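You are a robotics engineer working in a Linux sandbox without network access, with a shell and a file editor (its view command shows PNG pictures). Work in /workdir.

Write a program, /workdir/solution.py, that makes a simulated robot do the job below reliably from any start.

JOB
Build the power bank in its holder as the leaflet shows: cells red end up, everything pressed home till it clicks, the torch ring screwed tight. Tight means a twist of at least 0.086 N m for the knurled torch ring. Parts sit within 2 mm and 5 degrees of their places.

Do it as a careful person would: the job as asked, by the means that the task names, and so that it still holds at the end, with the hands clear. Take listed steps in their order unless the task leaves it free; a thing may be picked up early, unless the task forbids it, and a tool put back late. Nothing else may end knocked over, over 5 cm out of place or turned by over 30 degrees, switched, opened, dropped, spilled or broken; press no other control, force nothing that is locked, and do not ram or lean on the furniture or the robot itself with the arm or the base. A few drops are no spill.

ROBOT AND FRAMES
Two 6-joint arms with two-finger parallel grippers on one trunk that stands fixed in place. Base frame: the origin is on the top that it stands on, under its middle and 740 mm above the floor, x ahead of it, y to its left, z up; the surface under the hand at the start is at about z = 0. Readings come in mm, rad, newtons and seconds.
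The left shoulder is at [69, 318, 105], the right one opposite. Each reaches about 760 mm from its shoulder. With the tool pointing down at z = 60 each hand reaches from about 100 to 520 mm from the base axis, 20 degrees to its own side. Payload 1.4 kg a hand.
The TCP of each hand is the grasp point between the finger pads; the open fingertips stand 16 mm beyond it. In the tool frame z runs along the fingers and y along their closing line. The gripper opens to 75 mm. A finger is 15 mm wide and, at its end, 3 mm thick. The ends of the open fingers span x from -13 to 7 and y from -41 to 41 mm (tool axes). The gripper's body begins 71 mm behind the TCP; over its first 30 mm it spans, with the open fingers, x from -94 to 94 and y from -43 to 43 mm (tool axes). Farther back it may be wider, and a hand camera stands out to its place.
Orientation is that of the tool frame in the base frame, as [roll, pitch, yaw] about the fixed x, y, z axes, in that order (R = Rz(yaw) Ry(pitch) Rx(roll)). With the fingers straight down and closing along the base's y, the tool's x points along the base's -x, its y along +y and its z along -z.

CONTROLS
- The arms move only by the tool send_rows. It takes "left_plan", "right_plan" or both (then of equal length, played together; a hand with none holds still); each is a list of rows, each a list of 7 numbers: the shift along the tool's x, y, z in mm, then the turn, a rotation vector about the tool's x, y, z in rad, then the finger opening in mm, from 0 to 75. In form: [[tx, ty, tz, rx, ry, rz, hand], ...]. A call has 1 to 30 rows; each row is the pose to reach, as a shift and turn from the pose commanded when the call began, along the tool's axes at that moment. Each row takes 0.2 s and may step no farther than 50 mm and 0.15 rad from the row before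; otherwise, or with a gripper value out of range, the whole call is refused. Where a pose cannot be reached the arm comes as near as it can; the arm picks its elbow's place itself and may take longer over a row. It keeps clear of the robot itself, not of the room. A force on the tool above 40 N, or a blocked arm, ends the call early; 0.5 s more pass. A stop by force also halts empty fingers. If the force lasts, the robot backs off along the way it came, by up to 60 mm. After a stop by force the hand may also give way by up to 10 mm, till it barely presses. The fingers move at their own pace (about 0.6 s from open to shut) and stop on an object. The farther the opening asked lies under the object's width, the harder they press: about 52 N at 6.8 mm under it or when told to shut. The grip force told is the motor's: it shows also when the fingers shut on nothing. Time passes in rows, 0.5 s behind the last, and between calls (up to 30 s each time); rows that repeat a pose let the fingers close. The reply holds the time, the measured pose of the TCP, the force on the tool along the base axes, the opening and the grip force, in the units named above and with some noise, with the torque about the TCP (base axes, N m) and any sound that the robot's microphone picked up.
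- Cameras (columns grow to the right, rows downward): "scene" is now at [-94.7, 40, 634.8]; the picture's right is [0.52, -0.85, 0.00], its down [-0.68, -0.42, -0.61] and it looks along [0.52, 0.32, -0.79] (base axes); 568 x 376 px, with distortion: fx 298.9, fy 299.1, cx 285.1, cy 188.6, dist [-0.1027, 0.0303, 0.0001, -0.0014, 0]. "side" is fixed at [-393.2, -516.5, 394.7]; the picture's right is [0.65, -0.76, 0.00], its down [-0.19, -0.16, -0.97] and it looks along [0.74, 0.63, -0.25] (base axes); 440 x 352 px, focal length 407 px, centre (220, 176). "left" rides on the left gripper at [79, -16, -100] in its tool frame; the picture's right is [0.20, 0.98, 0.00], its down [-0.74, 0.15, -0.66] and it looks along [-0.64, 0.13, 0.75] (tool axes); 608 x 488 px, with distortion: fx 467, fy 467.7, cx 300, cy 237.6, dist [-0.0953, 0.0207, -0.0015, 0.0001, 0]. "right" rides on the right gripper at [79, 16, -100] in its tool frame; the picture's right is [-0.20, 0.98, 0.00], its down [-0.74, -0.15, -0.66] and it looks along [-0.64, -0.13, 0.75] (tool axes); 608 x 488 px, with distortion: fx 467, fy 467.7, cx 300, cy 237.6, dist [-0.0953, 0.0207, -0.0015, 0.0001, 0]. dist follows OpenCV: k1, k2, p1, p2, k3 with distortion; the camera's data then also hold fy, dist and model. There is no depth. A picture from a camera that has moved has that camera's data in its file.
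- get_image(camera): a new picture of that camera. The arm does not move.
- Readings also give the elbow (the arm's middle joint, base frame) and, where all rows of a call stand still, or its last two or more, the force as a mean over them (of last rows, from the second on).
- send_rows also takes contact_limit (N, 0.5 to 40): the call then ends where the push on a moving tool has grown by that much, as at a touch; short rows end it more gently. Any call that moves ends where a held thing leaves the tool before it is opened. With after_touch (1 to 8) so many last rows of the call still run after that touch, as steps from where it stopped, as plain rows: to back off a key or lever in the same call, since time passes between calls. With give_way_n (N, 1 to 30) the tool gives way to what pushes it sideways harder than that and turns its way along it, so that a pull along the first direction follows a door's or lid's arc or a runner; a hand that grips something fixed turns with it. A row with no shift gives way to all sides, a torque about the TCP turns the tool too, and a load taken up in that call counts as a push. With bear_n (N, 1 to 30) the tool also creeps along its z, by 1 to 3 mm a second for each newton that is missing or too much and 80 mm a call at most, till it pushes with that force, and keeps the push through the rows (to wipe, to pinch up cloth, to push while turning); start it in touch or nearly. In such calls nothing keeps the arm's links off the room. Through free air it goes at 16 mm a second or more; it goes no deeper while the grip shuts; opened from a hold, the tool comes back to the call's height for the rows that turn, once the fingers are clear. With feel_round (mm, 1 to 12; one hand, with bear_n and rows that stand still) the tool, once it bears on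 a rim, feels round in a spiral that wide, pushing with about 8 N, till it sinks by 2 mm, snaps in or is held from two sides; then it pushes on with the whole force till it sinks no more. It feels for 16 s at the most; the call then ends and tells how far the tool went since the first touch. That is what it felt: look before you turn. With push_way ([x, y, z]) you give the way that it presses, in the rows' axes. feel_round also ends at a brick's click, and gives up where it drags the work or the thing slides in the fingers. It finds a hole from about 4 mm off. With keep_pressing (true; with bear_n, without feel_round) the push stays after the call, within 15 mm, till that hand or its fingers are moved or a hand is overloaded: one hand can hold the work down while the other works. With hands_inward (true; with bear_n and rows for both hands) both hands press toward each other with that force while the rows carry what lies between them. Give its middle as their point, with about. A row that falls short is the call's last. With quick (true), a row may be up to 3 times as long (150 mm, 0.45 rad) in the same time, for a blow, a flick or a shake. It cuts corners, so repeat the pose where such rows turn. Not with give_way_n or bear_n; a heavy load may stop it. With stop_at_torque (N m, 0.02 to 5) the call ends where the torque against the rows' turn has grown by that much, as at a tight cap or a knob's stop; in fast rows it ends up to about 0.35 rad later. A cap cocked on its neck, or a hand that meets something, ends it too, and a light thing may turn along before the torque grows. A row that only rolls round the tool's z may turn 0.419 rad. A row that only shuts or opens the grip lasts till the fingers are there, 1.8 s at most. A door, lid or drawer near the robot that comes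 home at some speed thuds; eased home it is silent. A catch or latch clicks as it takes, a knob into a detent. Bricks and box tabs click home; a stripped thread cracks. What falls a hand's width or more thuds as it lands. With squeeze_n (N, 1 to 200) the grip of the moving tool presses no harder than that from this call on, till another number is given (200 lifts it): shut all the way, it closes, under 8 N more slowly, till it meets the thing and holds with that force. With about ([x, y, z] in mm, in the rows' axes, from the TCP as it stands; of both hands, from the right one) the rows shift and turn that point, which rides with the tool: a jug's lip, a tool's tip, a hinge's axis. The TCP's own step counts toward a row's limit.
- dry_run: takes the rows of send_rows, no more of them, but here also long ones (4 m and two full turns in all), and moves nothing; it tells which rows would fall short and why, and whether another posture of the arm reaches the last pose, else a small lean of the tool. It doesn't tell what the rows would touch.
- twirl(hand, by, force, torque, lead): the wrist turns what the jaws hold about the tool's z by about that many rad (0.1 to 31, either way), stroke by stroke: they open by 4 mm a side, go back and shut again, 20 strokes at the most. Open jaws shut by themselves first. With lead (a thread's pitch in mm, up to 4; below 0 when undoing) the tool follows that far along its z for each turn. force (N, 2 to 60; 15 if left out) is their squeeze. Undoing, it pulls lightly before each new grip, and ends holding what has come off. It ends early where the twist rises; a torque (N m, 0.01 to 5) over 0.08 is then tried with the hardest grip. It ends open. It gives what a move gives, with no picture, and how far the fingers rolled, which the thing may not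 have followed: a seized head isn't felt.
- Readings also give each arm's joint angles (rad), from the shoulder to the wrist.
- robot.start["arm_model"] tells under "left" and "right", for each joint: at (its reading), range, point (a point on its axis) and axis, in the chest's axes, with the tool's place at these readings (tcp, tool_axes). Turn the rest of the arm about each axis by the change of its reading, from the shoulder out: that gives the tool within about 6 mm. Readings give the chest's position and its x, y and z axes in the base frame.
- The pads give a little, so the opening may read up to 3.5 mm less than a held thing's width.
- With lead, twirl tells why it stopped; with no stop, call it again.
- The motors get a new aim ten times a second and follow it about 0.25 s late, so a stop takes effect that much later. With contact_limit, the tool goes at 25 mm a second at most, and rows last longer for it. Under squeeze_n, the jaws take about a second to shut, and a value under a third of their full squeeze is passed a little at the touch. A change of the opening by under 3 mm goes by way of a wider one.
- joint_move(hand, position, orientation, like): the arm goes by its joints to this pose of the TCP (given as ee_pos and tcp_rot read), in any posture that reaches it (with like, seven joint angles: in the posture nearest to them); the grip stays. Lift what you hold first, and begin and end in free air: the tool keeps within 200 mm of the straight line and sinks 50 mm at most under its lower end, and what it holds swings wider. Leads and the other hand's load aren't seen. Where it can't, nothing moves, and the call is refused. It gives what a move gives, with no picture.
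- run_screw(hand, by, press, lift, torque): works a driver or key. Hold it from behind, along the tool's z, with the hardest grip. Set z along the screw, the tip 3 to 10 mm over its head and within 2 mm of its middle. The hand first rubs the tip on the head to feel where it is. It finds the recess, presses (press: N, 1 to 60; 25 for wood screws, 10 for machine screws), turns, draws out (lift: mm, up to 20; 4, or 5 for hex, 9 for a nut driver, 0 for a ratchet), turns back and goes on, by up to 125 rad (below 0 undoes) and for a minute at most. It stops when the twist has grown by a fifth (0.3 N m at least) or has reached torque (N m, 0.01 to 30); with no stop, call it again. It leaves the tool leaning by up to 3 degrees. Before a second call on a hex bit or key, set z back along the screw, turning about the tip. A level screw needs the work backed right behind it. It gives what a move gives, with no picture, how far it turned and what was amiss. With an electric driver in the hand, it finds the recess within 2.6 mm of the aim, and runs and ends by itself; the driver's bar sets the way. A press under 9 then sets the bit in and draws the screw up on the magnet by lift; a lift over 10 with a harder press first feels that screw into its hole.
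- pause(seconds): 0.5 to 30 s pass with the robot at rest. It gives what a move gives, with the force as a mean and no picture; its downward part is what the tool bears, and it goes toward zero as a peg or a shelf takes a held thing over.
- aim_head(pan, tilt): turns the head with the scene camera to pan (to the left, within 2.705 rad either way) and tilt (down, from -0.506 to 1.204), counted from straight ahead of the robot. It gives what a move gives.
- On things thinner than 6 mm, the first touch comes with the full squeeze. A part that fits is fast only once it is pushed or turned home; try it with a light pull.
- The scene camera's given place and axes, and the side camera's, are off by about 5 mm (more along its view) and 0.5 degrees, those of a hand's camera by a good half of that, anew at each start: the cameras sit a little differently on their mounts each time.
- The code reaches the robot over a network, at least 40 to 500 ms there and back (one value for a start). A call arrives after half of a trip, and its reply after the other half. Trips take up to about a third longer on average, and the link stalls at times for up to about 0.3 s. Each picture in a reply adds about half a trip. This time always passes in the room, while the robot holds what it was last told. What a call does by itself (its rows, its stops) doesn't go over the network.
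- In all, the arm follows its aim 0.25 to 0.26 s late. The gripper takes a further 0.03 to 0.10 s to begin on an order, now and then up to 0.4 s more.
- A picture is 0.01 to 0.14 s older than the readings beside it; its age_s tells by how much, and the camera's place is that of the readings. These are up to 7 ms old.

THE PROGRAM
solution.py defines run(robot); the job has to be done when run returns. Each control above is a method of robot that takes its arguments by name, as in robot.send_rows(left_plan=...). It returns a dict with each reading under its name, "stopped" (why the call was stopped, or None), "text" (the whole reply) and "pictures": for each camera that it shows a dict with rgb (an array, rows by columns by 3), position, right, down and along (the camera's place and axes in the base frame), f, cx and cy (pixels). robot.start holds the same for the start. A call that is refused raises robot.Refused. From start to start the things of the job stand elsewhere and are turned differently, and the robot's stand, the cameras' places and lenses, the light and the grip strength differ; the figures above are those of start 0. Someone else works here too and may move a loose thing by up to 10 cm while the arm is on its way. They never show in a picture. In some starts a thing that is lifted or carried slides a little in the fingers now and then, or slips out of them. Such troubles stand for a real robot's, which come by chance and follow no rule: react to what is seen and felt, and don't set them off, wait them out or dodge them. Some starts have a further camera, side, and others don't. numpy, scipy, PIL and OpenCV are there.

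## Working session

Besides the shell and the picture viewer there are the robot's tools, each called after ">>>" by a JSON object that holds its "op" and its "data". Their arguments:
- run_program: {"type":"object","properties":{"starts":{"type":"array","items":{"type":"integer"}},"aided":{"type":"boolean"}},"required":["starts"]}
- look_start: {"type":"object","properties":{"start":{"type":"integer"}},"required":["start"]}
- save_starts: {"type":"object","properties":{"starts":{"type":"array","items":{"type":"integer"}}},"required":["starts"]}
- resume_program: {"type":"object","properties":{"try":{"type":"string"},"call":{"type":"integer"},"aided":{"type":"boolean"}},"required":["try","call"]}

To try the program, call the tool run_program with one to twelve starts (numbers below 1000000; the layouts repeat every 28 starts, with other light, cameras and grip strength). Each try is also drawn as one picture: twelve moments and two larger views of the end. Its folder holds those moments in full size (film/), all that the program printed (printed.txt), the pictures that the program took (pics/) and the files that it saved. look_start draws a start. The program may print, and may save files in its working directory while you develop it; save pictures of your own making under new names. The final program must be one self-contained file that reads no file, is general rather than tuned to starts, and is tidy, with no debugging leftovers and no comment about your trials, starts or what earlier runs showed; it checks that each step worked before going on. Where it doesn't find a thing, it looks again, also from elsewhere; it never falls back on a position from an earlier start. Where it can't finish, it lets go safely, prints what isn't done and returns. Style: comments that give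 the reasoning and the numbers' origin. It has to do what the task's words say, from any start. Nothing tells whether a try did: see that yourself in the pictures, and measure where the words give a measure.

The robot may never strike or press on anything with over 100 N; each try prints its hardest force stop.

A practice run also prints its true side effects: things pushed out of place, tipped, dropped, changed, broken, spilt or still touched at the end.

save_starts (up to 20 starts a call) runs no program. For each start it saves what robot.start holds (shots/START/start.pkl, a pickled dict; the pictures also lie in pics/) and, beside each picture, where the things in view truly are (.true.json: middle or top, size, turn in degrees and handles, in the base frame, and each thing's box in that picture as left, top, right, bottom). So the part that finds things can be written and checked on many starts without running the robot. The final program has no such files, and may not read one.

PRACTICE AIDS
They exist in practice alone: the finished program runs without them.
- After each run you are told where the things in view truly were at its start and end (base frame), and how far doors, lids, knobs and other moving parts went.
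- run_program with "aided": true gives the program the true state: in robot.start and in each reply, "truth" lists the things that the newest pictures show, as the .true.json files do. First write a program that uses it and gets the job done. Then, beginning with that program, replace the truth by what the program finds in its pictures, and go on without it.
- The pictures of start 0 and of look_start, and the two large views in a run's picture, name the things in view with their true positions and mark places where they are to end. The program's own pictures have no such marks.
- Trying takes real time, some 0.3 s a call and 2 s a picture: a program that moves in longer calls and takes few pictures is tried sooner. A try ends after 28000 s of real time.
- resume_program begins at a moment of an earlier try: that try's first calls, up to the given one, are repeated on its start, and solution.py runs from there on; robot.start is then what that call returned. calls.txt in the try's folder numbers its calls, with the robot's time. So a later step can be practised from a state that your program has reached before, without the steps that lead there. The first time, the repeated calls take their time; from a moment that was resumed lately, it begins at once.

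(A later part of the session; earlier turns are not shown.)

```bash
cd /workdir && cat src/10_kin.py src/20_cam.py src/30_parts.py | grep -v "#D$"
```

```text
import collections
import functools
import itertools

import numpy as np
import cv2
from scipy.spatial.transform import Rotation

# ----------------------------------------------------------------------------
# Poses. A pose is a 4 x 4 matrix, in mm.
# ----------------------------------------------------------------------------
DEG = np.pi / 180


def shift(x=0.0, y=0.0, z=0.0):
    T = np.eye(4)
    T[:3, 3] = x, y, z
    return T


def turn(axis, angle):
    """A turn about x, y or z (axis 0, 1, 2)."""
    i, j = (axis + 1) % 3, (axis + 2) % 3
    T = np.eye(4)
    T[i, i] = T[j, j] = np.cos(angle)
    T[j, i] = np.sin(angle)
    T[i, j] = -T[j, i]
    return T


def from_vec(v):
    """The pose of a shift (first three numbers) and a rotation vector (last three)."""
    T = np.eye(4)
    T[:3, :3] = cv2.Rodrigues(np.array(v[3:6], float))[0]
    T[:3, 3] = v[:3]
    return T


def to_vec(T):
    return np.r_[T[:3, 3], Rotation.from_matrix(T[:3, :3]).as_rotvec()]


def inv(T):
    U = np.eye(4)
    U[:3, :3] = T[:3, :3].T
    U[:3, 3] = -T[:3, :3].T @ T[:3, 3]
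    return U


def apply(T, points):
    return np.asarray(points, float) @ T[:3, :3].T + T[:3, 3]


def flat(x, y, z=0.0, yaw=0.0):
    """The pose of a thing that lies level."""
    return shift(x, y, z) @ turn(2, yaw)


def apart(T, U):
    """The level distance between two poses."""
    return np.linalg.norm((T - U)[:2, 3])


def yaw_of(T):
    return np.arctan2(T[1, 0], T[0, 0])


def tilt_of(T):
    return np.arccos(np.clip(abs(T[2, 2]), 0, 1))


def wrap(angle, period=2 * np.pi):
    return (angle + period / 2) % period - period / 2


DOWN = np.diag([-1.0, 1.0, -1.0, 1.0])  # the tool, fingers down and closing along y

# ----------------------------------------------------------------------------
# The arm. Link lengths and joint ranges are those of robot.start["arm_model"].
# Joint angles here count from the posture with the upper arm upright, the
# forearm level and the fingers down, with the same signs for both arms.
# ----------------------------------------------------------------------------
ARM_BASE = {"left": np.array([60.0, 300.0, 105.0]), "right": np.array([60.0, -300.0, 105.0])}
JOINT_AXIS = (2, 1, 1, 1, 0, 2)
LINKS = (shift(20, 0, 0), shift(0, 0, 264), shift(245, 0, 60), shift(0, 0, -74), np.eye(4),
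         shift(-44, 0, -166.3) @ DOWN)
STRETCHED = -np.arctan2(245, 60)  # the elbow when it is straight
JOINT_LOW = np.array([-2.58, -1.535, STRETCHED + 0.2, -3.106, -1.535, -2.059])
JOINT_HIGH = np.array([2.58, 2.059, 1.483, -0.035, 1.535, 2.059])


def joint_frames(hand, q):
    """The frame behind each of the six joints, and last the tool's."""
    T = shift(*ARM_BASE[hand])
    frames = []
    for axis, angle, link in zip(JOINT_AXIS, q, LINKS):
        T = T @ turn(axis, angle)
        frames.append(T)
        T = T @ link
    return frames + [T]


def tool_at(hand, q):
    return joint_frames(hand, q)[-1]


def joints_for(hand, T):
    """The elbow-up joint angles for a tool pose, or None beyond the arm's length."""
    W = T @ inv(LINKS[5])
    p = W[:3, 3] - ARM_BASE[hand]
    q1 = np.arctan2(p[1], p[0])
    R = (turn(2, -q1) @ W)[:3, :3]
    pitch = np.arctan2(R[0, 2], R[2, 2])
    q5 = -np.arcsin(np.clip(R[1, 2], -1, 1))
    q6 = np.arctan2(R[1, 0], R[1, 1])
    r = np.hypot(p[0], p[1]) - 20 + 74 * np.sin(pitch)
    z = p[2] + 74 * np.cos(pitch)
    upper, fore = 264.0, np.hypot(245, 60)
    c = (r * r + z * z - upper ** 2 - fore ** 2) / (2 * upper * fore)
    if abs(c) > 0.985:
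        return None
    elbow = np.arccos(c)
    q2 = np.arctan2(r, z) - np.arctan2(fore * np.sin(elbow), upper + fore * c)
    q3 = elbow + STRETCHED
    return np.array([q1, q2, q3, pitch - q2 - q3, q5, q6])


def read_pose(reply, hand):
    T = shift(*reply[hand + "_ee_pos"])
    T[:3, :3] = Rotation.from_euler("xyz", reply[hand + "_tcp_rot"]).as_matrix()
    return T


def read_joints(reply, hand):
    a = reply[hand + "_joint angles"]
    s = 1 if hand == "left" else -1
    return np.array([-s * a[0], a[1], a[3] - np.pi / 2, a[4] - np.pi / 2, s * (a[5] - np.pi / 2), s * a[6]])


# ----------------------------------------------------------------------------
# Pictures, and fitting a thing's edges to them.
# ----------------------------------------------------------------------------
EDGE_NOISE = 0.6  # px; three times an edge point's scatter, as neighbouring points err alike


class Picture:
    """A picture with its lens. pose is the camera's pose in the base frame, as well as it is known."""

    def __init__(self, data):
        self.rgb = np.ascontiguousarray(data["rgb"])
        self.height, self.width = self.rgb.shape[:2]
        self.focal = np.array([data["f"], data.get("fy", data["f"])], float)
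        self.centre = np.array([data["cx"], data["cy"]], float)
        self.dist = np.array(data.get("dist", np.zeros(5)), float)
        self.pose = shift(*data["position"])
        axes = np.column_stack([data["right"], data["down"], data["along"]])
        self.pose[:3, :3] = Rotation.from_matrix(axes).as_matrix()
        self.smooth = cv2.GaussianBlur(self.rgb.astype(np.float32), (0, 0), 0.7)
        self.clear = np.ones((self.height, self.width), bool)  # False where the robot hides the room

    def project(self, P):
        """Pixels of points given in the camera's frame."""
        z = np.maximum(P[..., 2], 1.0)
        x, y = np.clip(P[..., 0] / z, -3, 3), np.clip(P[..., 1] / z, -3, 3)
        k1, k2, p1, p2, k3 = self.dist
        r2 = x * x + y * y
        g = 1 + r2 * (k1 + r2 * (k2 + r2 * k3))
        u = x * g + 2 * p1 * x * y + p2 * (r2 + 2 * x * x)
        v = y * g + p1 * (r2 + 2 * y * y) + 2 * p2 * x * y
        return np.stack([u, v], -1) * self.focal + self.centre

    def pixels(self, points):
        """Pixels of points given in the base frame."""
        return self.project(apply(inv(self.pose), points))

    def rays(self, uv):
        K = np.array([[self.focal[0], 0, self.centre[0]], [0, self.focal[1], self.centre[1]], [0, 0, 1]])
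        xy = cv2.undistortPoints(np.array(uv, float).reshape(-1, 1, 2), K, self.dist)[:, 0]
        return np.c_[xy, np.ones(len(xy))]

    def on_plane(self, uv, z):
        """Where the pixels' rays meet the level plane at height z."""
        d = self.rays(uv) @ self.pose[:3, :3].T
        return self.pose[:3, 3] + d * ((z - self.pose[2, 3]) / np.minimum(d[:, 2:], -1e-3))

    def sees(self, uv, margin=2):
        u, v = np.rint(uv[..., 0]).astype(int), np.rint(uv[..., 1]).astype(int)
        inside = (u >= margin) & (u < self.width - margin) & (v >= margin) & (v < self.height - margin)
        return inside & self.clear[np.clip(v, 0, self.height - 1), np.clip(u, 0, self.width - 1)]


def sample(image, uv):
    """The image's values at a two-dimensional array of pixels."""
    uv = uv.astype(np.float32)
    return cv2.remap(image, uv[..., 0], uv[..., 1], cv2.INTER_LINEAR, borderMode=cv2.BORDER_REPLICATE)


# An edge is an array with a row for each point on it: the point (3), the edge's way (3), a way that leads
# from its inner side to its outer (3), and weights (3) that sum the logarithms of red, green and blue
# to a value that falls by 1 or more from the inner side to the outer. Zero weights take any contrast.
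def line(a, b, out, colour, count):
    a, b = np.array(a, float), np.array(b, float)
    points = a + (np.arange(count)[:, None] + 0.5) / count * (b - a)
    return np.c_[points, np.tile(np.r_[(b - a) / np.linalg.norm(b - a), out, colour], (count, 1))]


def circle(x, y, z, radius, colour, count, middle=0.0, span=2 * np.pi):
    a = middle + span * ((np.arange(count) + 0.5) / count - 0.5)
    c, s, o = np.cos(a), np.sin(a), np.zeros(count)
    return np.c_[x + radius * c, y + radius * s, z + o, -s, c, o, c, s, o, np.tile(colour, (count, 1))]


def sides(length, width, corner):
    """A rectangle's four sides without the rounded corners: ends, outward way and a count of points."""
    for out, half, across, count in (((1, 0), length / 2, width / 2, 12), ((-1, 0), length / 2, width / 2, 12),
                                     ((0, 1), width / 2, length / 2, 24), ((0, -1), width / 2, length / 2, 24)):
        out = np.array(out, float)
        along = np.array([-out[1], out[0]]) * (across - corner)
        yield out * half - along, out * half + along, out, count


def box_outline(eye, length, width, low, high, corner, colour):
    """The outline of a box as the eye sees it: the foot of the near sides and the top of the far ones."""
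    edges = []
    for a, b, out, count in sides(length, width, corner):
        z = low if (eye[:2] - a) @ out > 0 else high
        if z is not None:
            edges.append(line((*a, z), (*b, z), (*out, 0), colour, count))
    return edges


def hidden(eye, points, low, high):
    """Which points the box from corner low to corner high hides from the eye."""
    d = points - eye
    d = np.where(abs(d) < 1e-9, 1e-9, d)
    a, b = (np.array(low) - eye) / d, (np.array(high) - eye) / d
    enter, leave = np.minimum(a, b).max(-1), np.maximum(a, b).min(-1)
    return (enter < leave) & (enter < 1) & (leave > 0)


def moved(T, shape, eye):
    """The edges of a shape that has the pose T."""
    edges, R = shape(apply(inv(T), eye)), T[:3, :3]
    return np.c_[apply(T, edges[:, :3]), edges[:, 3:6] @ R.T, edges[:, 6:9] @ R.T, edges[:, 9:]]


def find_edges(picture, edges, T, reach):
    """Looks across each edge point, reach pixels either way. T takes the points to the camera's frame.

    Gives the points that were found, the picture's normal at each, the place along it where the
    edge lies, and the number of points in sight."""
    P = apply(T, edges[:, :3])
    uv = picture.project(P)
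    way = picture.project(P + 0.2 * edges[:, 3:6] @ T[:3, :3].T) - uv
    out = picture.project(P + 0.2 * edges[:, 6:9] @ T[:3, :3].T) - uv
    normal = np.c_[-way[:, 1], way[:, 0]] / (np.linalg.norm(way, axis=1, keepdims=True) + 1e-9)
    normal *= np.where((normal * out).sum(1) < 0, -1, 1)[:, None]
    seen = picture.sees(uv, 4) & (P[:, 2] > 30)
    edges, uv, normal = edges[seen], uv[seen], normal[seen]
    if not len(edges):
        return edges[:, :3], normal, np.zeros(0), 0
    steps = np.arange(-np.ceil(reach) - 2, np.ceil(reach) + 2.1, 0.5)
    across = uv[:, None] + steps[:, None] * normal[:, None]
    rgb = sample(picture.smooth, across)
    # The place of an edge comes from the plain values, as the lens blurs those evenly; its kind from the logarithms.
    slope = np.linalg.norm(rgb[:, 2:] - rgb[:, :-2], axis=2)
    before, here, after = slope[:, 2:-4], slope[:, 3:-3], slope[:, 4:-2]
    log = np.log(rgb + 12)
    fall = log[:, :-8] - log[:, 8:]
    score = np.where(edges[:, 9:].any(1)[:, None], (fall * edges[:, None, 9:]).sum(2), 3 * np.linalg.norm(fall, axis=2))
    at = steps[4:-4] + 0.25 * (after - before) / np.maximum(2 * here - before - after, 1e-3)
    good = (here >= before) & (here > after) & (here > 2) & (score > 0.3) & picture.sees(across[:, 4:-4])
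    merit = np.where(good, np.minimum(score, 1.2) * here ** 0.25 * (1 - 0.5 * (steps[4:-4] / (reach + 1)) ** 2), 0)
    best = merit.argmax(1)
    found = good.any(1)
    place = (uv * normal).sum(1) + at[np.arange(len(at)), best]
    return edges[found, :3], normal[found], place[found], len(edges)


class Fit:
    """A thing's pose in the camera's frame, as its edges in one picture give it.

    shape(eye) lists the edges; prior is the inverse covariance of the guess, in the thing's axes.
    info is the same for what the picture alone tells, share the part of the edge points in sight that fit."""

    def __init__(self, picture, shape, guess, prior, reaches=(8, 5, 3, 2), start=None):
        T = guess if start is None else start
        self.share, self.count, self.info, self.pull = 0.0, 0, np.zeros((6, 6)), np.zeros(6)
        for reach in reaches:
            points, normal, place, in_sight = find_edges(picture, shape(inv(T)[:3, 3]), T, reach)
            if len(points) < 6:
                self.share, self.count = 0.0, 0
                break
            for width in (reach, 0.7 * reach, 0.5 * reach, 0.5 * reach):
                P = apply(T, points)
                uv = picture.project(P)
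                miss = place - (uv * normal).sum(1)
                # What a millimetre along each of the thing's axes does to the point, across its edge.
                slope = np.stack([((picture.project(P + 0.01 * T[:3, k]) - uv) * normal).sum(1) * 100
                                  for k in range(3)], 1)
                J = np.c_[slope, np.cross(points, slope)]
                weight = np.clip(1 - (miss / (width + 0.3)) ** 2, 0, 1) ** 2 / EDGE_NOISE ** 2
                self.info, self.pull = (J.T * weight) @ J, J.T @ (weight * miss)
                step = np.linalg.solve(self.info + prior, self.pull + prior @ to_vec(inv(T) @ guess))
                self.pull = self.pull - self.info @ step
                T = T @ from_vec(step)
            fits = abs(miss) < 0.9
            self.count, self.share = int(fits.sum()), fits.sum() / in_sight
            self.points, self.normal, self.place = points[fits], normal[fits], place[fits]
        self.pose = T


def best_fit(picture, shape, guess, prior, reaches, offsets=((0, 0, 0),)):
    """The best of the fits that begin with each of these reaches, at each of these offsets from the guess."""
    return max((Fit(picture, shape, guess, prior, [reach] + [less for less in (20, 14, 8, 5, 3, 2) if less < reach], guess @ shift(*offset))
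                for offset in offsets for reach in reaches), key=lambda fit: fit.count)


def around(step, count=1):
    """Level offsets on a square grid, the nearest first."""
    return sorted(itertools.product(np.arange(-count, count + 1) * step, repeat=2), key=np.linalg.norm)


def spread(*sigmas):
    """The inverse covariance for these standard deviations: three in mm, three in degrees."""
    return np.diag(1 / (np.array(sigmas) * [1, 1, 1, DEG, DEG, DEG]) ** 2)



# ----------------------------------------------------------------------------
# The things. Each one's frame lies in the middle of its underside, with x along its length.
# Sizes were measured in the hand cameras' pictures, with the cells' pitch of 21 mm as the scale.
# ----------------------------------------------------------------------------
ANY, BRIGHT = np.zeros(3), np.ones(3) / 3
BLUE, RED, GREEN = np.array([-1.0, 0, 1]), np.array([1.0, -1, 0]), np.array([-0.7, 1, -0.3])
GRID = [(21.0 * i, 10.5 * j) for j in (-1, 1) for i in range(-2, 3)]
HOLDER_TOP = 12.0
TOPPLED = shift(z=9) @ turn(1, 90 * DEG) @ shift(z=-32.5)  # a cell that lies with its red end along x


def rectangle(x, y, z, length, width, colour, count):
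    return [line((*a + (x, y), z), (*b + (x, y), z), (*out, 0), colour, max(2, round(count * np.linalg.norm(b - a) / length)))
            for a, b, out, _ in sides(length, width, 0.8)]


def can_sides(eye, radius, low, high, colour, count):
    """The two lines along which the eye grazes an upright cylinder."""
    if np.hypot(*eye[:2]) < 1.5 * radius:
        return []
    toward, aside = np.arctan2(eye[1], eye[0]), np.arccos(radius / np.hypot(*eye[:2]))
    outs = [np.array([np.cos(a), np.sin(a), 0]) for a in (toward - aside, toward + aside)]
    return [line(radius * out + (0, 0, low), radius * out + (0, 0, high), out, colour, count) for out in outs]


def holder_edges(eye):
    """The white plate, its four screws and the black foot with its rim."""
    top = HOLDER_TOP
    edges = box_outline(eye, 149.85, 80.08, None, top, 6, 2 * BRIGHT + BLUE)
    edges += box_outline(eye, 116.6, 53.8, top, None, 4, -BRIGHT)
    for a, b, out, count in sides(111.2, 48.2, 3):
        if (a - eye[:2]) @ out > 0.62 * (eye[2] - top):
            edges.append(line((*a, top + 6.24), (*b, top + 6.24), (*out, 0), -BRIGHT, count))
    for a, b, out, count in sides(116.6, 53.8, 4):
        if 0 < (a - eye[:2]) @ out < 0.3 * (eye[2] - top):
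            edges.append(line((*a, top), (*b, top), (*out, 0), -BRIGHT, count))
    return np.vstack(edges + [circle(x, y, top + 2.58, 1.8, -2 * BRIGHT, 10) for x in (-66.93, 66.93) for y in (-29.97, 29.97)])


def blue_edges(eye):
    return np.vstack(box_outline(eye, 106.1, 43.15, 0, 2, 2, 1.5 * BLUE) + [circle(x, y, 2, 6, -1.5 * BLUE, 12) for x, y in GRID])


def grey_edges(eye):
    """The outline and the far half of each hole's rim, behind which the shaded wall shows."""
    holes = [circle(x, y, 10, 9.3, -4 * BRIGHT, 12, np.arctan2(y - eye[1], x - eye[0]), 3.0) for x, y in GRID]
    return np.vstack(box_outline(eye, 106.8, 44, 0, 10, 2, ANY) + holes)


def orange_edges(eye):
    return np.vstack(box_outline(eye, 106.8, 43.8, 0, 10, 3, -1.5 * BLUE) + [circle(x, y, 10, 4, BLUE, 12) for x, y in GRID])


def red_edges(eye):
    strips = [edge for y in (-10.5, 10.5) for edge in rectangle(0, y, 2, 92.35, 6.3, -1.5 * RED, 16)]
    return np.vstack(box_outline(eye, 99.6, 37.55, 0, 2, 2, 1.5 * RED) + strips)


def board_edges(eye):
    """The green plate, its lamp and its two chips, less what its two sockets hide."""
    edges = box_outline(eye, 97.7, 35.7, 4.4, 6, 2, 2 * GREEN) + [circle(0, 0, 6.5, 3.1, BRIGHT, 12)]
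    for at in np.array([(18, 9, 0), (-18, -9, 0)]):
        edges += [edge[1::len(edge) // 4] + np.r_[at, np.zeros(9)] for edge in box_outline(eye - at, 9, 9, 6, 7.5, 1, -2 * GREEN)]
    edges = np.vstack(edges)
    for x in (-40, 40):
        edges = edges[~hidden(eye, edges[:, :3], (x - 4.5, -8, 6), (x + 4.5, 8, 15))]
    return edges


def sleeve_outline(eye):
    """The outline, with the two upright corners that the eye grazes."""
    edges = box_outline(eye, 115.7, 52.7, 0, 80, 4, 1.5 * BLUE)
    for way in np.array([(-1, -1), (-1, 1), (1, -1), (1, 1)]):
        if (eye[:2] * way > (57.85, 26.35)).sum() == 1:
            corner = np.r_[way * (55.85, 24.35), np.zeros(10)]
            grazed = sorted(can_sides(eye - corner[:3], 2, 3, 77, 1.5 * BLUE, 16), key=lambda edge: edge[0, 6:8] @ way)
            edges += [edge + corner for edge in grazed[1:]]
    return np.vstack(edges)


def sleeve_edges(eye):
    """A side that is seen at a flat angle mirrors the table: it is hardly blue, but still darker."""
    edges = sleeve_outline(eye)
    edges[(edges[:, 2] < 79) & (((eye - edges[:, :3]) * edges[:, 6:9]).sum(1) < 0.3 * np.linalg.norm(eye)), 9:] -= BRIGHT
    return edges


def through_mouth(eye, edges, height):
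    """Which of these edges show through the sleeve's mouth, if that is at this height."""
    mouth = edges[:, :2] + (eye[:2] - edges[:, :2]) * (height - edges[:, 2:3]) / (eye[2] - edges[:, 2:3])
    return (abs(mouth) < (55, 23.5)).all(1)


def held_sleeve_edges(eye):
    """In the hand little of the outline shows, but the lower rim does, through the sleeve."""
    rim = np.vstack(rectangle(0, 0, 0, 112, 49, BRIGHT - 1.5 * BLUE, 30))
    return np.vstack([sleeve_outline(eye), rim[through_mouth(eye, rim, 80)]])


def cover_edges(eye):
    """The outline, the windows for the sockets and the neck's bore."""
    windows = [edge for x in (-40.1, 40.1) for edge in rectangle(x, 0, 10.6, 8.5, 15.9, ANY, 3)]
    return np.vstack(box_outline(eye, 116, 52.75, 6.6, 10.6, 5, ANY) + windows + [circle(0, 0, 18, 10.06, -3 * BRIGHT, 32)])


def reflector_edges(eye):
    """Both sides of the rim; the rest mirrors the room. From afar the rim is bright, and the lens blurs it to some 3 pixels.
    Near by it may mirror the dark hand, and the hole for the lamp shows through it."""
    if np.linalg.norm(eye) > 190:
        half = max(0.7, np.linalg.norm(eye) / 330)
        return np.vstack([circle(0, 0, 10, 9.32 + half, 4 * BRIGHT, 32), circle(0, 0, 10, 9.32 - half, -4 * BRIGHT, 32)])
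    hole = circle(0, 0, 2, 2.9, ANY, 16)
    mouth = hole[:, :2] + (eye[:2] - hole[:, :2]) * 8 / (eye[2] - 2)
    return np.vstack([circle(0, 0, 10, 9.85, ANY, 32), circle(0, 0, 10, 8.8, ANY, 32), hole[np.hypot(*mouth.T) < 8.6]])


def seated_reflector_edges(eye):
    """In the dark neck only the rim's outer side shows."""
    return circle(0, 0, 10, 9.75, 3 * BRIGHT, 32)


def ring_edges(eye):
    toward = np.arctan2(eye[1], eye[0])
    return np.vstack([circle(0, 0, 12, 15.7, 1.5 * RED, 24, toward + np.pi, 3.0), circle(0, 0, 0, 15.7, 1.5 * RED, 20, toward, 2.4),
                      circle(0, 0, 12, 8.8, -1.5 * RED, 20, toward, 3.4)] + can_sides(eye, 15.7, 1, 11, 1.5 * RED, 4))


def cell_top_edges(eye):
    """The white disc in its thin green rim, whose colour is lost from afar."""
    return circle(0, 0, 64, 7.42, -2.5 * GREEN + BRIGHT * (np.linalg.norm(eye) > 280), 32)


def cell_edges(eye):
    """The top and the red band. The glossy sides mirror the room, so they only serve to tell a cell from afar."""
    toward, edges = np.arctan2(eye[1], eye[0]), [cell_top_edges(eye)]
    if np.hypot(*eye[:2]) > 9 + 0.25 * (eye[2] - 64):
        edges.append(circle(0, 0, 54.57, 8.83, RED, 12, toward, 1.9))
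        edges += can_sides(eye, 8.7, 20, 40, 4 * GREEN, 10) if np.linalg.norm(eye) > 280 else [circle(0, 0, 62.22, 8.83, -RED, 12, toward, 2)]
    return np.vstack(edges)


def held_cell_edges(eye):
    """In the air the cell's foot shows too, and tells how it hangs."""
    return np.vstack([cell_edges(eye), circle(0, 0, 0, 9, 4 * GREEN, 24, np.arctan2(eye[1], eye[0]), 2.6)])


def rack_edges(eye):
    holes = [circle(x, 0, 18, 9.74, -2 * BRIGHT, 8, np.arctan2(eye[1], eye[0] - x), 3.0) for x in range(-80, 81, 40)]
    return np.vstack(box_outline(eye, 199.8, 30.4, None, 18, 4, 2 * BRIGHT + BLUE) + box_outline(eye, 199.8, 30.4, 0, None, 4, ANY) + holes)


class Kind:
    """A kind of thing: its edges, its size, how high over its underside the fingertips take it,
    the heights at which it may rest, how many of it the job has, and its edges when it is held."""

    def __init__(self, name, edges, size, tip=None, rests=(0,), count=1, held_edges=None):
        self.name, self.edges, self.held_edges, self.size = name, edges, held_edges or edges, np.array(size, float)
        self.tip, self.rests, self.count = tip, rests, count
        self.round = size[0] == size[1]
        self.period = 15 if self.round else 180 if edges else 360  # a turn (degrees) that leaves it the same
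        self.offsets = around(1.4, int(edges is reflector_edges))  # where fits begin: the two sides of a thin rim look alike
        if self.round:
            self.corners = np.vstack([circle(0, 0, z, size[0] / 2, ANY, 12)[:, :3] for z in (0, size[2])])
        else:
            self.corners = np.array([(x, y, z) for x in np.linspace(-0.5, 0.5, 7) for y in (-0.5, 0, 0.5) for z in (0, 1)]) * size
        if edges:
            every = np.unique(np.vstack([edges(np.array([x, y, 300.0])) for x in (-150, 150) for y in (-150, 150)]).round(3), axis=0)
            self.template = every[every[:, 5] == 0][::max(1, len(every) // 90)]  # the level edges, as seen from all sides


BLUE_PLATE = Kind("blue contact plate", blue_edges, (107, 44, 2), -2, (12, 0))  # on a block of the tray, or on the table
GREY_SPACER = Kind("grey cell spacer", grey_edges, (107, 44, 10), 5.7)
CELL = Kind("cell", cell_edges, (18, 18, 65), 58.5, (4, 0), 10, held_cell_edges)  # in a rack, or on the table
LYING_CELL = Kind("lying cell", None, (65, 18, 18), 2.5, count=0)  # found by its colours
ORANGE_SPACER = Kind("orange cell spacer", orange_edges, (107, 44, 10), 2.5)
RED_PLATE = Kind("red contact plate", red_edges, (100, 38, 2), -2, (12, 0))
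BOARD = Kind("board", board_edges, (98, 36, 7), 1.5, (3,))  # on anything
SLEEVE = Kind("sleeve", sleeve_edges, (116, 53, 80), 35, held_edges=held_sleeve_edges)
COVER = Kind("cover", cover_edges, (116, 53, 11), 6)
REFLECTOR = Kind("reflector", reflector_edges, (20, 20, 10), 4.5)
RING = Kind("torch ring", ring_edges, (32, 32, 12), 3.5)
RACK = Kind("rack", rack_edges, (200, 31, 18), count=2)
KINDS = (BLUE_PLATE, ORANGE_SPACER, RED_PLATE, BOARD, SLEEVE, GREY_SPACER, COVER, RACK, CELL, LYING_CELL, RING, REFLECTOR)
```

```bash
cd /workdir && cat src/40_arm.py | grep -v "#D$"
```

```text
# ----------------------------------------------------------------------------
# The hand's camera, and how far the arm's readings are off.
# ----------------------------------------------------------------------------
# A finger's corners in the tool's frame, y counted from its pad, as measured in the hand's own pictures:
# from the root along the inner far edge to the tip, and back along the outer near edge.
FINGER = np.array([[-47.36, 2.01, -31.2], [-7.8, -0.45, 13.29], [4.5, 0.25, 16.6], [6.01, 2.61, 16.11],
                   [5.96, 7.53, -11.52], [6.13, 20.48, -42.95]])
HEEL = np.array([-10, 0, 16])  # the corner of its flat end on which it stands when it leans back, found by touching the table
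FINGER_ROOT = np.array([[6, 23, -60], [-75, 2, -62], [-75, 23, -62]])
OPEN = 75.0


def nominal_mount(hand):
    s = 1 if hand == "left" else -1
    along, right = np.array([-0.6428, 0.1335 * s, 0.7543]), np.array([0.2033 * s, 0.979, 0])
    X = shift(78.6, -16.3 * s, -100)
    X[:3, :3] = Rotation.from_matrix(np.c_[right, np.cross(along, right), along]).as_matrix()
    return X


def finger_edges(opening):
    edges = []
    for side in ((1, 1, 1), (1, -1, 1)):
        corners = (FINGER + (0, opening / 2, 0)) * side
        outs = np.array([(0, -1, 0), (0, -1, 0), (1, 0, 1), (0, 1, 0), (0, 1, 0)]) * side
        for a, b, out, count in zip(corners, corners[1:], outs, (24, 8, 2, 12, 16)):
            edges.append(line(0.9 * a + 0.1 * b, 0.1 * a + 0.9 * b, out, -2 * BRIGHT, count))
    return np.vstack(edges)


def blot(picture, points, grow):
    """Marks what a convex body (its corners, in the camera's frame) hides in the picture."""
    mask = np.zeros(picture.clear.shape, np.uint8)
    hull = cv2.convexHull(np.rint(np.clip(picture.project(points), -3000, 3000)).astype(np.int32))
    cv2.fillConvexPoly(mask, hull, 1)
    cv2.polylines(mask, [hull], True, 1, 2 * grow)
    picture.clear &= mask == 0


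def twists(T):
    """How small shifts and turns along the axes of the frame T move the frame that T is given in."""
    R, p = T[:3, :3], T[:3, 3]
    J = np.zeros((6, 6))
    J[:3, :3] = J[3:, 3:] = R
    J[:3, 3:] = np.array([[0, -p[2], p[1]], [p[2], 0, -p[0]], [-p[1], p[0], 0]]) @ R
    return J


def jacobian(hand, q):
    """The tool's pose, and how it shifts and turns along its own axes with each joint."""
    *frames, tool = joint_frames(hand, q)
    frames = inv(tool) @ frames
    axes = frames[range(6), :3, JOINT_AXIS]
    return tool, np.vstack([np.cross(frames[:, :3, 3], axes).T, axes.T])


class ArmModel:
    """Where the tool and its camera truly are at given joint readings."""

    # What each error is expected to be, in sixes: the base's pose, the joints' zeros, their scales,
    # the tool's pose on the wrist and the camera's pose on its mount. The 2 to 6 degrees by which the task says
    # the hand is off lie mostly in the wrist's pitch.
    SIGMA = np.r_[30, 30, 30, np.array([0.7, 0.9, 0.2, 1, 1, 1, 4.5, 1.5, 2]) * DEG, 0.004, 0.008, 0.005, 0.007, 0.012, 0.002,
                  1.5, 1.5, 1.0, 0.3 * DEG, 0.3 * DEG, 1.5 * DEG, 1.6, 1.6, 3.0, [0.3 * DEG] * 3]
    PLAY = np.array([0.1, 0.07, 0.07, 0.1, 0.1, 0.07]) * DEG  # the gears' play, which the motors do not read

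    def __init__(self, hand):
        self.hand, self.nominal = hand, nominal_mount(hand)
        self.set(np.zeros(len(self.SIGMA)))

    def set(self, errors):
        self.errors = errors
        foot = shift(*ARM_BASE[self.hand])
        self.base = foot @ from_vec(errors[:6]) @ inv(foot)
        self.zero, self.scale = errors[6:12], 1 + errors[12:18]
        self.wrist = from_vec(errors[18:24])
        self.mount = self.nominal @ from_vec(errors[24:])

    def links(self, q):
        """The angles at which the links truly stand. The errors act through the joints: each is off by as much as
        gives the tool's error to first order, which is much when the arm is stretched."""
        tool, J = jacobian(self.hand, q)
        return q + np.linalg.solve(J, to_vec(inv(tool) @ self.base @ tool_at(self.hand, q * self.scale + self.zero) @ self.wrist))

    def tool(self, q):
        return tool_at(self.hand, self.links(q))

    def rough_joints(self, T):
        q = joints_for(self.hand, inv(self.base) @ T @ inv(self.wrist))
        return None if q is None else (q - self.zero) / self.scale

    def joints(self, T):
        """The readings at which the tool has the pose T, which must be in reach."""
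        aim, q = T, self.rough_joints(T)
        for _ in range(3):
            aim = T @ inv(self.tool(q)) @ aim
            better = self.rough_joints(aim)
            if better is None:
                break
            q = better
        return q

    def rooms(self, T):
        """How far (rad) each joint is from its end at this tool pose, as read and in truth; below 0 out of reach.
        Once the elbow reads 1.4 times straighter than it is, stretching it gains nothing."""
        read, true = both = self.rough_joints(T), joints_for(self.hand, T)
        if read is None or true is None:
            return -np.ones(6)
        rooms = np.minimum(both - JOINT_LOW, JOINT_HIGH - both).min(0)
        rooms[2] = min(rooms[2], 3 * (read[2] - STRETCHED) - 2.2 * (true[2] - STRETCHED))
        return rooms

    def slopes(self, q, frame):
        """How the camera moves with each error, as shifts and turns in a given frame."""
        F = [inv(frame) @ self.base @ T for T in joint_frames(self.hand, q * self.scale + self.zero)]
        joints = np.column_stack([twists(T)[:, 3 + axis] for T, axis in zip(F, JOINT_AXIS)])
        return np.hstack([twists(inv(frame) @ shift(*ARM_BASE[self.hand])), joints, joints * q,
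                          twists(F[6] @ self.wrist), twists(F[6] @ self.wrist @ self.mount)])

    def miss_ahead(self):
        """How far the tool is from where it is read when it works straight ahead, and how that changes with each error."""
        T = shift(*ARM_BASE[self.hand]) @ shift(320, 0, -25)
        q = joints_for(self.hand, T @ DOWN)
        return (self.tool(q) - T)[:3, 3], self.slopes(q, T)[:3] * (np.arange(len(self.SIGMA)) < 24)

    def scatter(self, slopes):
        """The covariance of what the model cannot know of one pose."""
        J = slopes[:, 6:12] * self.PLAY
        return J @ J.T + np.linalg.inv(spread(0.15, 0.15, 0.15, 0.04, 0.04, 0.03))


class Calibration:
    """Finds the holder's pose and both arms' errors together, from all pictures of the holder and the fingers."""

    HOLDER_SIGMA = np.array([5.0, 5.0, 2 * DEG])  # how well the scene camera gives its x, y and yaw

    def __init__(self, models, holder):
        self.models, self.holder, self.first = models, holder, holder
        self.holder_views, self.finger_views = [], []
        self.sigma = np.r_[self.HOLDER_SIGMA, ArmModel.SIGMA, ArmModel.SIGMA]
        self.covariance = np.diag(self.sigma ** 2)

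    def columns(self, model):
        count = len(model.SIGMA)
        return np.r_[:3, 3 + count * self.models.index(model) + np.arange(count)]

    def expect(self, model, q):
        """The holder's pose in the camera's frame, how the unknowns move it, and its scatter."""
        slopes = model.slopes(q, self.holder)
        return inv(model.tool(q) @ model.mount) @ self.holder, np.c_[np.eye(6)[:, [0, 1, 5]], -slopes], model.scatter(slopes)

    def prior(self, model, q):
        pose, J, scatter = self.expect(model, q)
        k = self.columns(model)
        return pose, np.linalg.inv(scatter + J @ self.covariance[np.ix_(k, k)] @ J.T)

    def solve(self, rounds=2):
        for _ in range(rounds):
            moved = to_vec(inv(self.first) @ self.holder)[[0, 1, 5]]
            A = np.diag(self.sigma ** -2.0)
            b = -A @ np.concatenate([moved] + [model.errors for model in self.models])
            for model in self.models:  # however large the errors are, they leave the tool within some 2 mm there
                k, (miss, J) = self.columns(model)[3:], model.miss_ahead()
                A[np.ix_(k, k)] += J.T @ J / 2 ** 2
                b[k] -= J.T @ miss / 2 ** 2
            terms = [(self.columns(model), fit, *self.expect(model, q)) for model, q, fit in self.holder_views]
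            terms += [(self.columns(model)[-6:], fit, inv(model.mount), -twists(model.mount),
                       np.linalg.inv(spread(0.1, 0.1, 0.1, 0.3, 0.3, 0.3))) for model, fit in self.finger_views]
            for k, fit, pose, J, scatter in terms:
                miss = to_vec(inv(pose) @ fit.pose)
                soften = np.linalg.inv(np.eye(6) + fit.info @ scatter)
                info = soften @ fit.info
                trust = 1 / (1 + miss @ info @ miss / 40) if len(self.holder_views) > 6 else 1
                A[np.ix_(k, k)] += trust * J.T @ info @ J
                b[k] += trust * J.T @ (info @ miss + soften @ fit.pull)
            self.covariance = np.linalg.inv(A)
            step = self.covariance @ b
            self.holder = self.holder @ flat(step[0], step[1], 0, step[2])
            for model in self.models:
                model.set(model.errors + step[self.columns(model)[3:]])
```

```bash
cd /workdir && cat src/45_move.py | grep -v "#D$"
```

```text
# ----------------------------------------------------------------------------
# Moving one arm.
# ----------------------------------------------------------------------------
TIP = shift(2, 0, 16.6)  # the fingers' lowest point, with which they press
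PARKED = np.array([0, -50, 5, -60, 0, 0]) * DEG  # leaning back, out of the scene camera's view and the other arm's way
WRIST = shift(-44, 0, -240)  # the end of the forearm, in the tool's frame
# The gripper's body (as the task gives it), its camera and its wrist, as points in the tool's frame.
BODY = np.array([(x, y, z) for y in range(-44, 45, 11) for x, z in [(x, -71) for x in range(-94, 17, 11)]
                 + [(-94, -86), (-94, -101), (16, -86), (30, -100), (45, -100), (58, -98), (70, -95), (82, -91), (94, -86), (105, -105), (75, -135)]]
                + [(-44 + 42 * np.cos(a), 42 * np.sin(a), z) for a in np.arange(16) * np.pi / 8 for z in (-120, -140, -165, -190)])
# The motor that stands out ahead of the wrist, in the fifth joint's frame.
MOTOR = np.array([(x, 36 * np.cos(a), 36 * np.sin(a)) for a in np.arange(12) * np.pi / 6 for x in (55, 75, 95, 115)])


@functools.lru_cache(maxsize=None)
def hand_points(opening):
    """The body and the fingers at this opening, so densely that no cell fits between the points."""
    outline = np.vstack([FINGER[0], HEEL, FINGER[2:], FINGER[0] + (0, 14, 0), HEEL + (0, 3, 0), FINGER_ROOT])
    pairs = ((1, 0), (7, 6), (7, 3), (2, 4), (3, 4), (4, 5), (5, 10), (0, 9), (6, 10))
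    points = np.vstack([np.linspace(outline[a], outline[b], 7) for a, b in pairs]) + (0, opening / 2, 0)
    return np.vstack([BODY, points, points * (1, -1, 1)])


class Trouble(Exception):
    """A step did not go as planned."""


class NotFound(Trouble):
    """A thing was sought everywhere in vain."""


class Arm:
    # How far a joint's aim has to lie beyond it before friction lets it follow (measured by stepping to and fro).
    STICK = np.array([0.45, 0.7, 0.6, 0.66, 0.62, 0.55]) * DEG
    # How far a motor reads ahead of its link while it pulls, as the hand's camera shows.
    WIND_UP = np.array([0.14, 0, 0, 0.15, 0.11, 0.04]) * DEG
    STIFFNESS = np.array([90, 90, 90, 10, 10, 10])  # N m per rad, measured by pressing on the holder

    def __init__(self, robot, hand):
        self.robot, self.hand = robot, hand
        self.model = ArmModel(hand)
        self.snaps, self.pops = 0, 0  # how many catches were heard to take, and to come undone again
        self.aim = None  # the joints of the commanded pose
        self.astray = True  # whether the commanded pose is only roughly known, as after a stop
        self.read(robot.start)
        self.opening = OPEN
        self.aloft_opening = None  # a height, and the opening that the fingers are to take when they get there
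        self.lags = []  # of each free move: the joints, the way each went last, and how far it stayed behind its aim
        self.local = np.eye(4)  # what the last pictures of the work add to the model
        self.sure = None  # the inverse covariance of that
        self.thing, self.held, self.girth = None, None, 0  # what the fingers hold, its pose in the tool's frame, and its width there
        self.view = None  # the last picture of that, with it masked
        self.left = None  # the pose at which the last thing left the fingers

    def read(self, reply, swung=0):
        """Takes the joints from both their own readings and the tool's, which are rounded apart.
        swung is the way in which the first joint has just been turned."""
        self.reply = reply
        q = read_joints(reply, self.hand)
        tool, J = jacobian(self.hand, q)
        JW = J.T @ spread(0.18, 0.18, 0.18, 0.04, 0.04, 0.04)
        q += np.linalg.solve(JW @ J + np.eye(6) / (0.04 * DEG) ** 2, JW @ to_vec(inv(tool) @ read_pose(reply, self.hand)))
        if not self.astray:
            q -= self.WIND_UP * np.r_[swung, np.tanh((self.aim - q)[1:] / (0.5 * DEG))]
            if not swung:  # its motor bears no weight and wanders in the play, while the arm stays put
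                q[0] = np.clip(self.q[0], q[0] - 0.25 * DEG, q[0] + 0.25 * DEG)
        self.q = q
        self.width = reply[self.hand + "_grip_width"]
        self.snaps += str(reply.get("heard")).count("snap")
        self.pops += str(reply.get("heard")).count("pop")

    @property
    def pose(self):
        return self.local @ self.model.tool(self.q)

    @property
    def load(self):
        """The hand and what it holds, as points in the tool's frame."""
        return np.vstack([hand_points(self.opening)] + ([apply(self.held, self.thing.kind.corners)] if self.thing else []))

    @property
    def lowest(self):
        """The height of the lowest of those points."""
        return apply(self.pose, self.load)[:, 2].min()

    def friction(self, q):
        """For each joint near the posture q: the lead of its aim that makes up for its weight, and the lead that
        overcomes its friction. Fitted to the moves so far, near and recent ones counting most."""
        if not self.lags:
            return np.zeros(6), self.STICK
        at, way, lag = np.array(self.lags[-80:]).transpose(1, 0, 2)
        near = 0.02 + np.exp(-(((at - q) / [1.5, 0.25, 0.25, 0.3, 0.3, 0.6]) ** 2).sum(1) / 2)
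        weight = (near * 0.96 ** np.arange(len(near))[::-1])[:, None] * abs(way)
        n, cross = weight.sum(0), (weight * way).sum(0)
        a, b = (weight * (lag - way * self.STICK)).sum(0), (weight * (way * lag - self.STICK)).sum(0)
        det = (n + 0.3) * (n + 1) - cross ** 2
        return (a * (n + 1) - b * cross) / det, self.STICK + (b * (n + 0.3) - a * cross) / det

    def room(self, T):
        return self.model.rooms(inv(self.local) @ T).min()

    def joints(self, T):
        if self.room(T) < 0.015:
            raise Trouble("a pose is out of reach")
        return self.model.joints(inv(self.local) @ T)

    def learn_aim(self, rise=0.0):
        """Rows count from the commanded pose, which is not told; a joint_move to where the tool is sets it."""
        T = shift(z=rise) @ tool_at(self.hand, self.q + self.friction(self.q)[0])
        self.read(self.robot.joint_move(hand=self.hand, position=T[:3, 3].tolist(),
                                        orientation=Rotation.from_matrix(T[:3, :3]).as_euler("xyz").tolist(),
                                        like=list(self.reply[self.hand + "_joint angles"])))
        self.aim, self.astray = joints_for(self.hand, T), False

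    def rows(self, aims):
        origin, rows, last = inv(tool_at(self.hand, self.aim)), [], np.zeros(3)
        for q in aims:
            v = to_vec(origin @ tool_at(self.hand, q))
            beyond = v[3:] * (1 - 2 * np.pi / max(np.linalg.norm(v[3:]), 1e-9))  # the same turn, counted past a half turn
            last = v[3:] if np.linalg.norm(last) < 2 else min(v[3:], beyond, key=lambda w: np.linalg.norm(w - last))
            rows.append([*v[:3].tolist(), *last.tolist(), float(self.opening)])
        return {self.hand + "_plan": rows}

    def send(self, aims, swung=0, **options):
        """Plays joint aims, one a row."""
        for first in range(0, len(aims), 30):
            plan = self.rows(aims[first:first + 30])
            for q, row in zip([self.q] * 2 + aims[first:], *plan.values()):  # the arm trails its aim by nearly two rows
                if self.aloft_opening and (self.model.tool(q) @ TIP)[2, 3] > self.aloft_opening[0]:
                    self.opening, self.aloft_opening = self.aloft_opening[1], None
                row[6] = float(self.opening)
            reply = self.robot.send_rows(**plan, **options)
            self.aim = aims[first:first + 30][-1]
            self.read(reply, swung)
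            stopped = reply["stopped"] or next((key for key in reply if "out of reach" in key or "leant on" in key), None)
            if stopped:
                self.aim, self.astray = self.q, True
                raise Trouble("the arm was stopped: " + str(stopped))

    def allows(self, path, then=()):
        """Whether the robot, which keeps clear of itself, would follow this path and then take these postures."""
        picked = np.unique(np.linspace(0, len(path) - 1, 22).round().astype(int))
        try:
            return not any("fall short" in key for key in self.robot.dry_run(**self.rows([path[i] for i in picked] + list(then))))
        except self.robot.Refused:
            return False

    def steps(self, a, path, pace=1.0):
        """Splits a path of joint angles into rows; at pace 1 they keep under the limits of 50 mm and 0.15 rad
        by what the friction's lead may add. Nor do the shoulder and the elbow turn faster than that."""
        rows = []
        for b in path:
            poses = [tool_at(self.hand, a + (b - a) * t) for t in np.linspace(0, 1, 7)]
            moves = np.array([to_vec(inv(T) @ U) for T, U in zip(poses, poses[1:])])
            longest = max(np.linalg.norm(moves[:, :3], axis=1).max() / 44, np.linalg.norm(moves[:, 3:], axis=1).max() / 0.135)
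            count = int(max(6 * longest, abs(b - a)[1:3].max() / 0.135) / pace) + 1
            rows += [a + (b - a) * i / count for i in range(1, count + 1)]
            a = b
        return rows

    def follow(self, path, pace=1.0, free=True, bear=0.0):
        """Moves through a list of joint readings, each joint's aim leading it by what its friction takes.
        free says that the tool touches nothing, so that the friction can be learnt from the move;
        bear is a force with which the fingertips press down meanwhile. Gives how far each joint fell short."""
        rows = np.array(self.steps(self.q, path, pace))
        moves = np.diff(np.vstack([self.q, rows]), axis=0)
        ways = np.sign(moves) * (abs(moves) > 1e-4)
        for before, way in zip(ways, ways[1:]):  # a joint that has arrived keeps half its lead, so its play stays taken up
            way += 0.5 * np.sign(before) * (way == 0)
        rest, stick = self.friction(rows[-1])
        slack = rows + rest + ([bear * self.per_newton(q, TIP) for q in rows] if bear else 0)
        aims = list(slack + ways * stick)
        if abs(moves[-1]).max() > 0.03:  # ease out, lest the arm overshoot
            aims.insert(-1, aims[-1] - 0.25 * moves[-1])
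        if len(aims) == 1:  # the robot ignores steps under a millimetre, so take a run-up within the friction
            aims.insert(0, slack[0] - moves[0] - 0.3 * ways[0] * stick)
        last = aims[-1]
        aims += [last] * 2 + [slack[-1] + 0.45 * np.sign(ways[-1]) * stick]  # wait for the arm, then slacken so that it cannot creep
        self.send(self.steps(self.aim, aims, 1.09), np.sign(ways[-1, 0]))
        off = (tool_at(self.hand, self.q) - tool_at(self.hand, rows[-1]))[:3, 3]
        if free and self.lowest < 125 and np.linalg.norm([*off[:2], max(off[2], 0)]) > 11:  # in free air it ends within 8 mm
            raise Trouble("something is in the hand's way")
        if free:
            self.lags.append((self.q, np.trunc(ways[-1]), last - np.clip(self.q, rows[-1] - 0.6 * DEG, rows[-1] + 0.6 * DEG)))
        return rows[-1] - self.q

    def straight(self, *poses, **options):
        """Moves along straight lines through these true poses."""
        path, T = [], self.pose
        for U in poses:
            v = to_vec(inv(T) @ U)
            count = int(np.linalg.norm(v[:3]) / 20) + 1
            path += [self.joints(T @ from_vec(v * i / count)) for i in range(1, count + 1)]
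            T = U
        self.follow(path, **options)

    def outward(self, T):
        """The level way from the arm's base to the tool, and the distance."""
        way = (T[:3, 3] - ARM_BASE[self.hand]) * (1, 1, 0)
        return way / np.linalg.norm(way), np.linalg.norm(way)

    def bearing(self, T):
        """The yaw of that way."""
        return np.arctan2(*self.outward(T)[0][1::-1])

    def leaning(self, T, pivot=None):
        """The joints for a pose on the way. Where the arm cannot hold it, the fingers lean outward till it can:
        about a pivot that rides on the tool, or else so that the wrist keeps its distance from the arm's base."""
        way = self.outward(T @ WRIST)[0]
        lean = from_vec([0, 0, 0, *np.cross(way, (0, 0, 2 * DEG))])
        for _ in range(40):
            if self.model.rooms(T)[1:4].min() > 0.05:
                return np.clip(self.model.joints(T), JOINT_LOW + 0.03, JOINT_HIGH - 0.03)
            centre = shift(*(T if pivot is None else T @ pivot)[:3, 3])
            T = centre @ lean @ inv(centre) @ T
            if pivot is None:
                T = shift(*way * np.clip(170 - self.outward(T @ WRIST)[1], 0, 12)) @ T
        raise Trouble("a pose on the way is out of reach")

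    def aloft(self, q, height, load):
        """The joints q, raised if need be till the hand and its load (points in the tool's frame) clear this height."""
        for _ in range(3):
            T = self.model.tool(q)
            rise = height - apply(T, load)[:, 2].min()
            if rise > 1:
                q = self.leaning(shift(z=rise) @ T)
        return q

    def ducked(self, T):
        """How far the gripper's body is under the arm's shoulder, from where the hand has to slant outward as it rises."""
        return max(0.0, 125 - self.outward(T @ shift(z=-71))[1])

    def way_up(self, q, height, load, swing):
        """Straight up from q, or slanting outward from under the arm's shoulder. Before a swing the hand also comes
        within 400 mm of its base, where it passes what stands at the back of the table."""
        low = apply(self.model.tool(q), load)[:, 2].min()
        path = [q]
        for z in np.linspace(low, height, int(max(height - low, 0) / 22) + 2)[1:] if low < height - 1 else ():
            T = self.model.tool(path[-1])
            path.append(self.aloft(self.leaning(shift(*self.outward(T)[0] * 12) @ T) if self.ducked(T) else path[-1], z, load))
        path += path[-1:] * 2 * (len(path) > 1)  # the arm trails its aim, and would cut the corner
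        T = self.model.tool(path[-1])
        way, reach = self.outward(T)
        if swing and low < height + 100 and reach > 400:
            path += [self.aloft(self.leaning(shift(*way * (400 - reach) * t) @ T), height + 20, load) for t in (0.5, 1)]
        return path

    def rise(self, height, pace):
        """Goes up till the hand and its load clear this height. Next to the robot it may have to slant outward on the way."""
        T, left = self.model.tool(self.q), height - self.lowest
        if left > 1:
            way, rises = self.outward(T)[0], np.linspace(0, left, int(left / 14) + 2)[1:]
            for slant in (0, 0.3, 0.6, 1, 1.6, 0):
                path = [self.leaning(shift(*way * slant * max(0, z - 8)) @ shift(z=z) @ T) for z in rises]
                if self.outward(T)[1] > 350 or self.allows(path):
                    break
            self.follow(path, pace, free=False)

    def route(self, goal, height, start=None):
        """A path to the joints goal: up, across above this height, and down."""
        start, load = self.q if start is None else start, self.load
        swing = apart(self.model.tool(goal), self.model.tool(start)) > 80
        up, down = self.way_up(start, height, load, swing), self.way_up(goal, height, load, swing)
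        across = [self.aloft(q, height, load) for q in self.steps(up[-1], [down[-1]], 0.9)]
        return up[1:] + across + down[-2::-1]

    def clear_route(self, goal, height, then=()):
        """A path to the joints goal that the robot allows, as well as the postures after it; else None.
        Where the robot itself is in the way, the wrist turns straight ahead of the arm."""
        path = self.route(goal, height)
        if self.allows(path, then):
            return path
        ends = [self.aloft(q, height + 70 * (self.thing is not None), TIP[None, :3, 3]) for q in (self.q, goal)]
        if max(abs(q[0]) for q in ends) > 0.7:
            ends = [np.r_[np.clip(q[0], -0.7, 0.7), q[1:]] for q in ends]
            path = self.route(ends[0], height) + self.route(ends[1], height, ends[0]) + self.route(goal, height, ends[1])
            if self.allows(path, then):
                return path
        return None

    def can_reach(self, postures, opening, height):
        """Whether the hand could get to these postures with its fingers so far open."""
        before, self.opening = self.opening, opening
        try:
            return self.clear_route(postures[0], height, postures[1:]) is not None
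        except Trouble:
            return False
        finally:
            self.opening = before

    def travel(self, goal, height, opening=None):
        """Goes to the joints goal, and sets the fingers to an opening once they are up. Tells whether there was a way."""
        path = self.clear_route(goal, height)
        if path:
            self.local, self.sure = np.eye(4), None
            self.aloft_opening = None if opening is None else (height - 12, opening)
            self.follow(path)
        return bool(path)

    def above(self, T, height):
        """The joints from which the shoulder alone lowers the tool by that height to the pose T."""
        return self.joints(T) - np.eye(6)[1] * height / (self.outward(T)[1] - 20)

    def need(self, point, goal):
        """What the shoulder and the wrist's joints must do to bring a frame that rides on the tool to goal (place and yaw),
        and how far off it lands (x, y, yaw) by the shoulder alone."""
        level = inv(goal) @ shift(*goal[:3, 3])
        q, free, kept = self.q.copy(), [1, 3, 4, 5], [0, 1, 2, 5]
        for _ in range(3):
            at = self.model.tool(q) @ point @ level
            J = self.model.slopes(q, at)[kept, 6:12]
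            q[free] += np.linalg.solve(J[:, free], to_vec(inv(self.local @ at) @ goal @ level)[kept])
        return q - self.q, (J[:, 3:] @ (q - self.q)[3:])[[0, 1, 3]]

    def nudge(self, need, **options):
        """Moves some joints a little, while friction holds the others still."""
        self.follow([self.q + need], 0.12, **options)

    def line_up(self, point, goal, within, yaw_within):
        """Trims the wrist till the shoulder alone would bring the point to its goal."""
        for tries in range(5):
            need, off = self.need(point, goal)
            if np.hypot(*off[:2]) < within + 0.06 * tries and abs(off[2]) < yaw_within:
                break
            self.nudge(np.where(abs(need) > [9, 9, 9, within / 450, within / 320, 0.7 * yaw_within], need, 0))

    def lower(self, point, goal, **options):
        """Lowers the point to its goal's height by the shoulder alone, which keeps it on a known arc."""
        self.nudge(self.need(point, goal)[0] * np.eye(6)[1], **options)

    def per_newton(self, q, point):
        """How far each joint's aim has to lie beyond it for a point of the tool to press straight down with 1 N."""
        return -self.model.slopes(q, shift(*(self.model.tool(q) @ point)[:3, 3]))[2, 6:12] / 1000 / self.STIFFNESS

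    def push(self, force, point, travel):
        """Presses straight down with a point of the tool, which is expected to sink by travel, and eases off to 2 N.
        Each joint's aim is set beyond it by just what gives its share of the force, so that the soft wrist
        neither folds nor shoves sideways."""
        end = self.joints(shift(z=-max(travel, 0)) @ self.pose)
        rest, stick = self.friction(end)
        lead = rest + stick * np.clip((end - self.q) / (0.5 * DEG), -1, 1)
        per_newton = self.per_newton(end, point)
        aims = [self.q + lead + t * (end - self.q + force * per_newton) for t in np.arange(1, 6) / 5]
        aims += [aims[-1]] * 3 + [end + rest + f * per_newton for f in (force / 2, 2)]
        self.send(self.steps(self.aim, aims))

    def touch_down(self, poses, force=0):
        """Goes down through these poses till the tool stays 3.5 mm above one, and eases off to this force there."""
        for T in poses:
            self.straight(T, pace=0.12, free=False)
            if (self.pose - T)[2, 3] > 3.5:
                break
        self.push(force, TIP, 0)

    def twist(self, torque):
        """Twists clockwise with this torque (N m), by setting the last joint's aim just so far beyond it.
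        Gives what is left of the torque once the joint has followed as far as it can."""
        rest, stick = self.friction(self.q)
        start, lead = self.q + rest, np.eye(6)[5] * (torque / self.STIFFNESS[5] + np.sign(torque) * stick[5])
        self.send([start - share * lead for share in (0.3, 0.6, 1, 1, 1)])
        return torque - self.STIFFNESS[5] * (start - rest - self.q)[5]

    def grip(self, opening, **options):
        self.opening = opening
        self.send([self.aim], **options)

    def let_go(self, wider):
        self.thing, self.left = None, self.pose @ self.held
        self.grip(self.girth + wider)

    def look(self):
        """A picture of the hand's camera, placed by the model, with the fingers masked."""
        picture = Picture(self.robot.get_image(camera=self.hand)["pictures"][self.hand])
        picture.pose = self.pose @ self.model.mount
        picture.clear[round(0.83 * picture.height):] = False  # the gripper's rails
        for side in ((1, 1, 1), (1, -1, 1)):
            corners = (np.vstack([FINGER, FINGER_ROOT]) + (0, self.width / 2, 0)) * side
            for piece in ([0, 1, 2, 3, 4], [0, 4, 5, 6, 7, 8]):
                blot(picture, apply(inv(self.model.mount), corners[piece]), 4)
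        return picture
```

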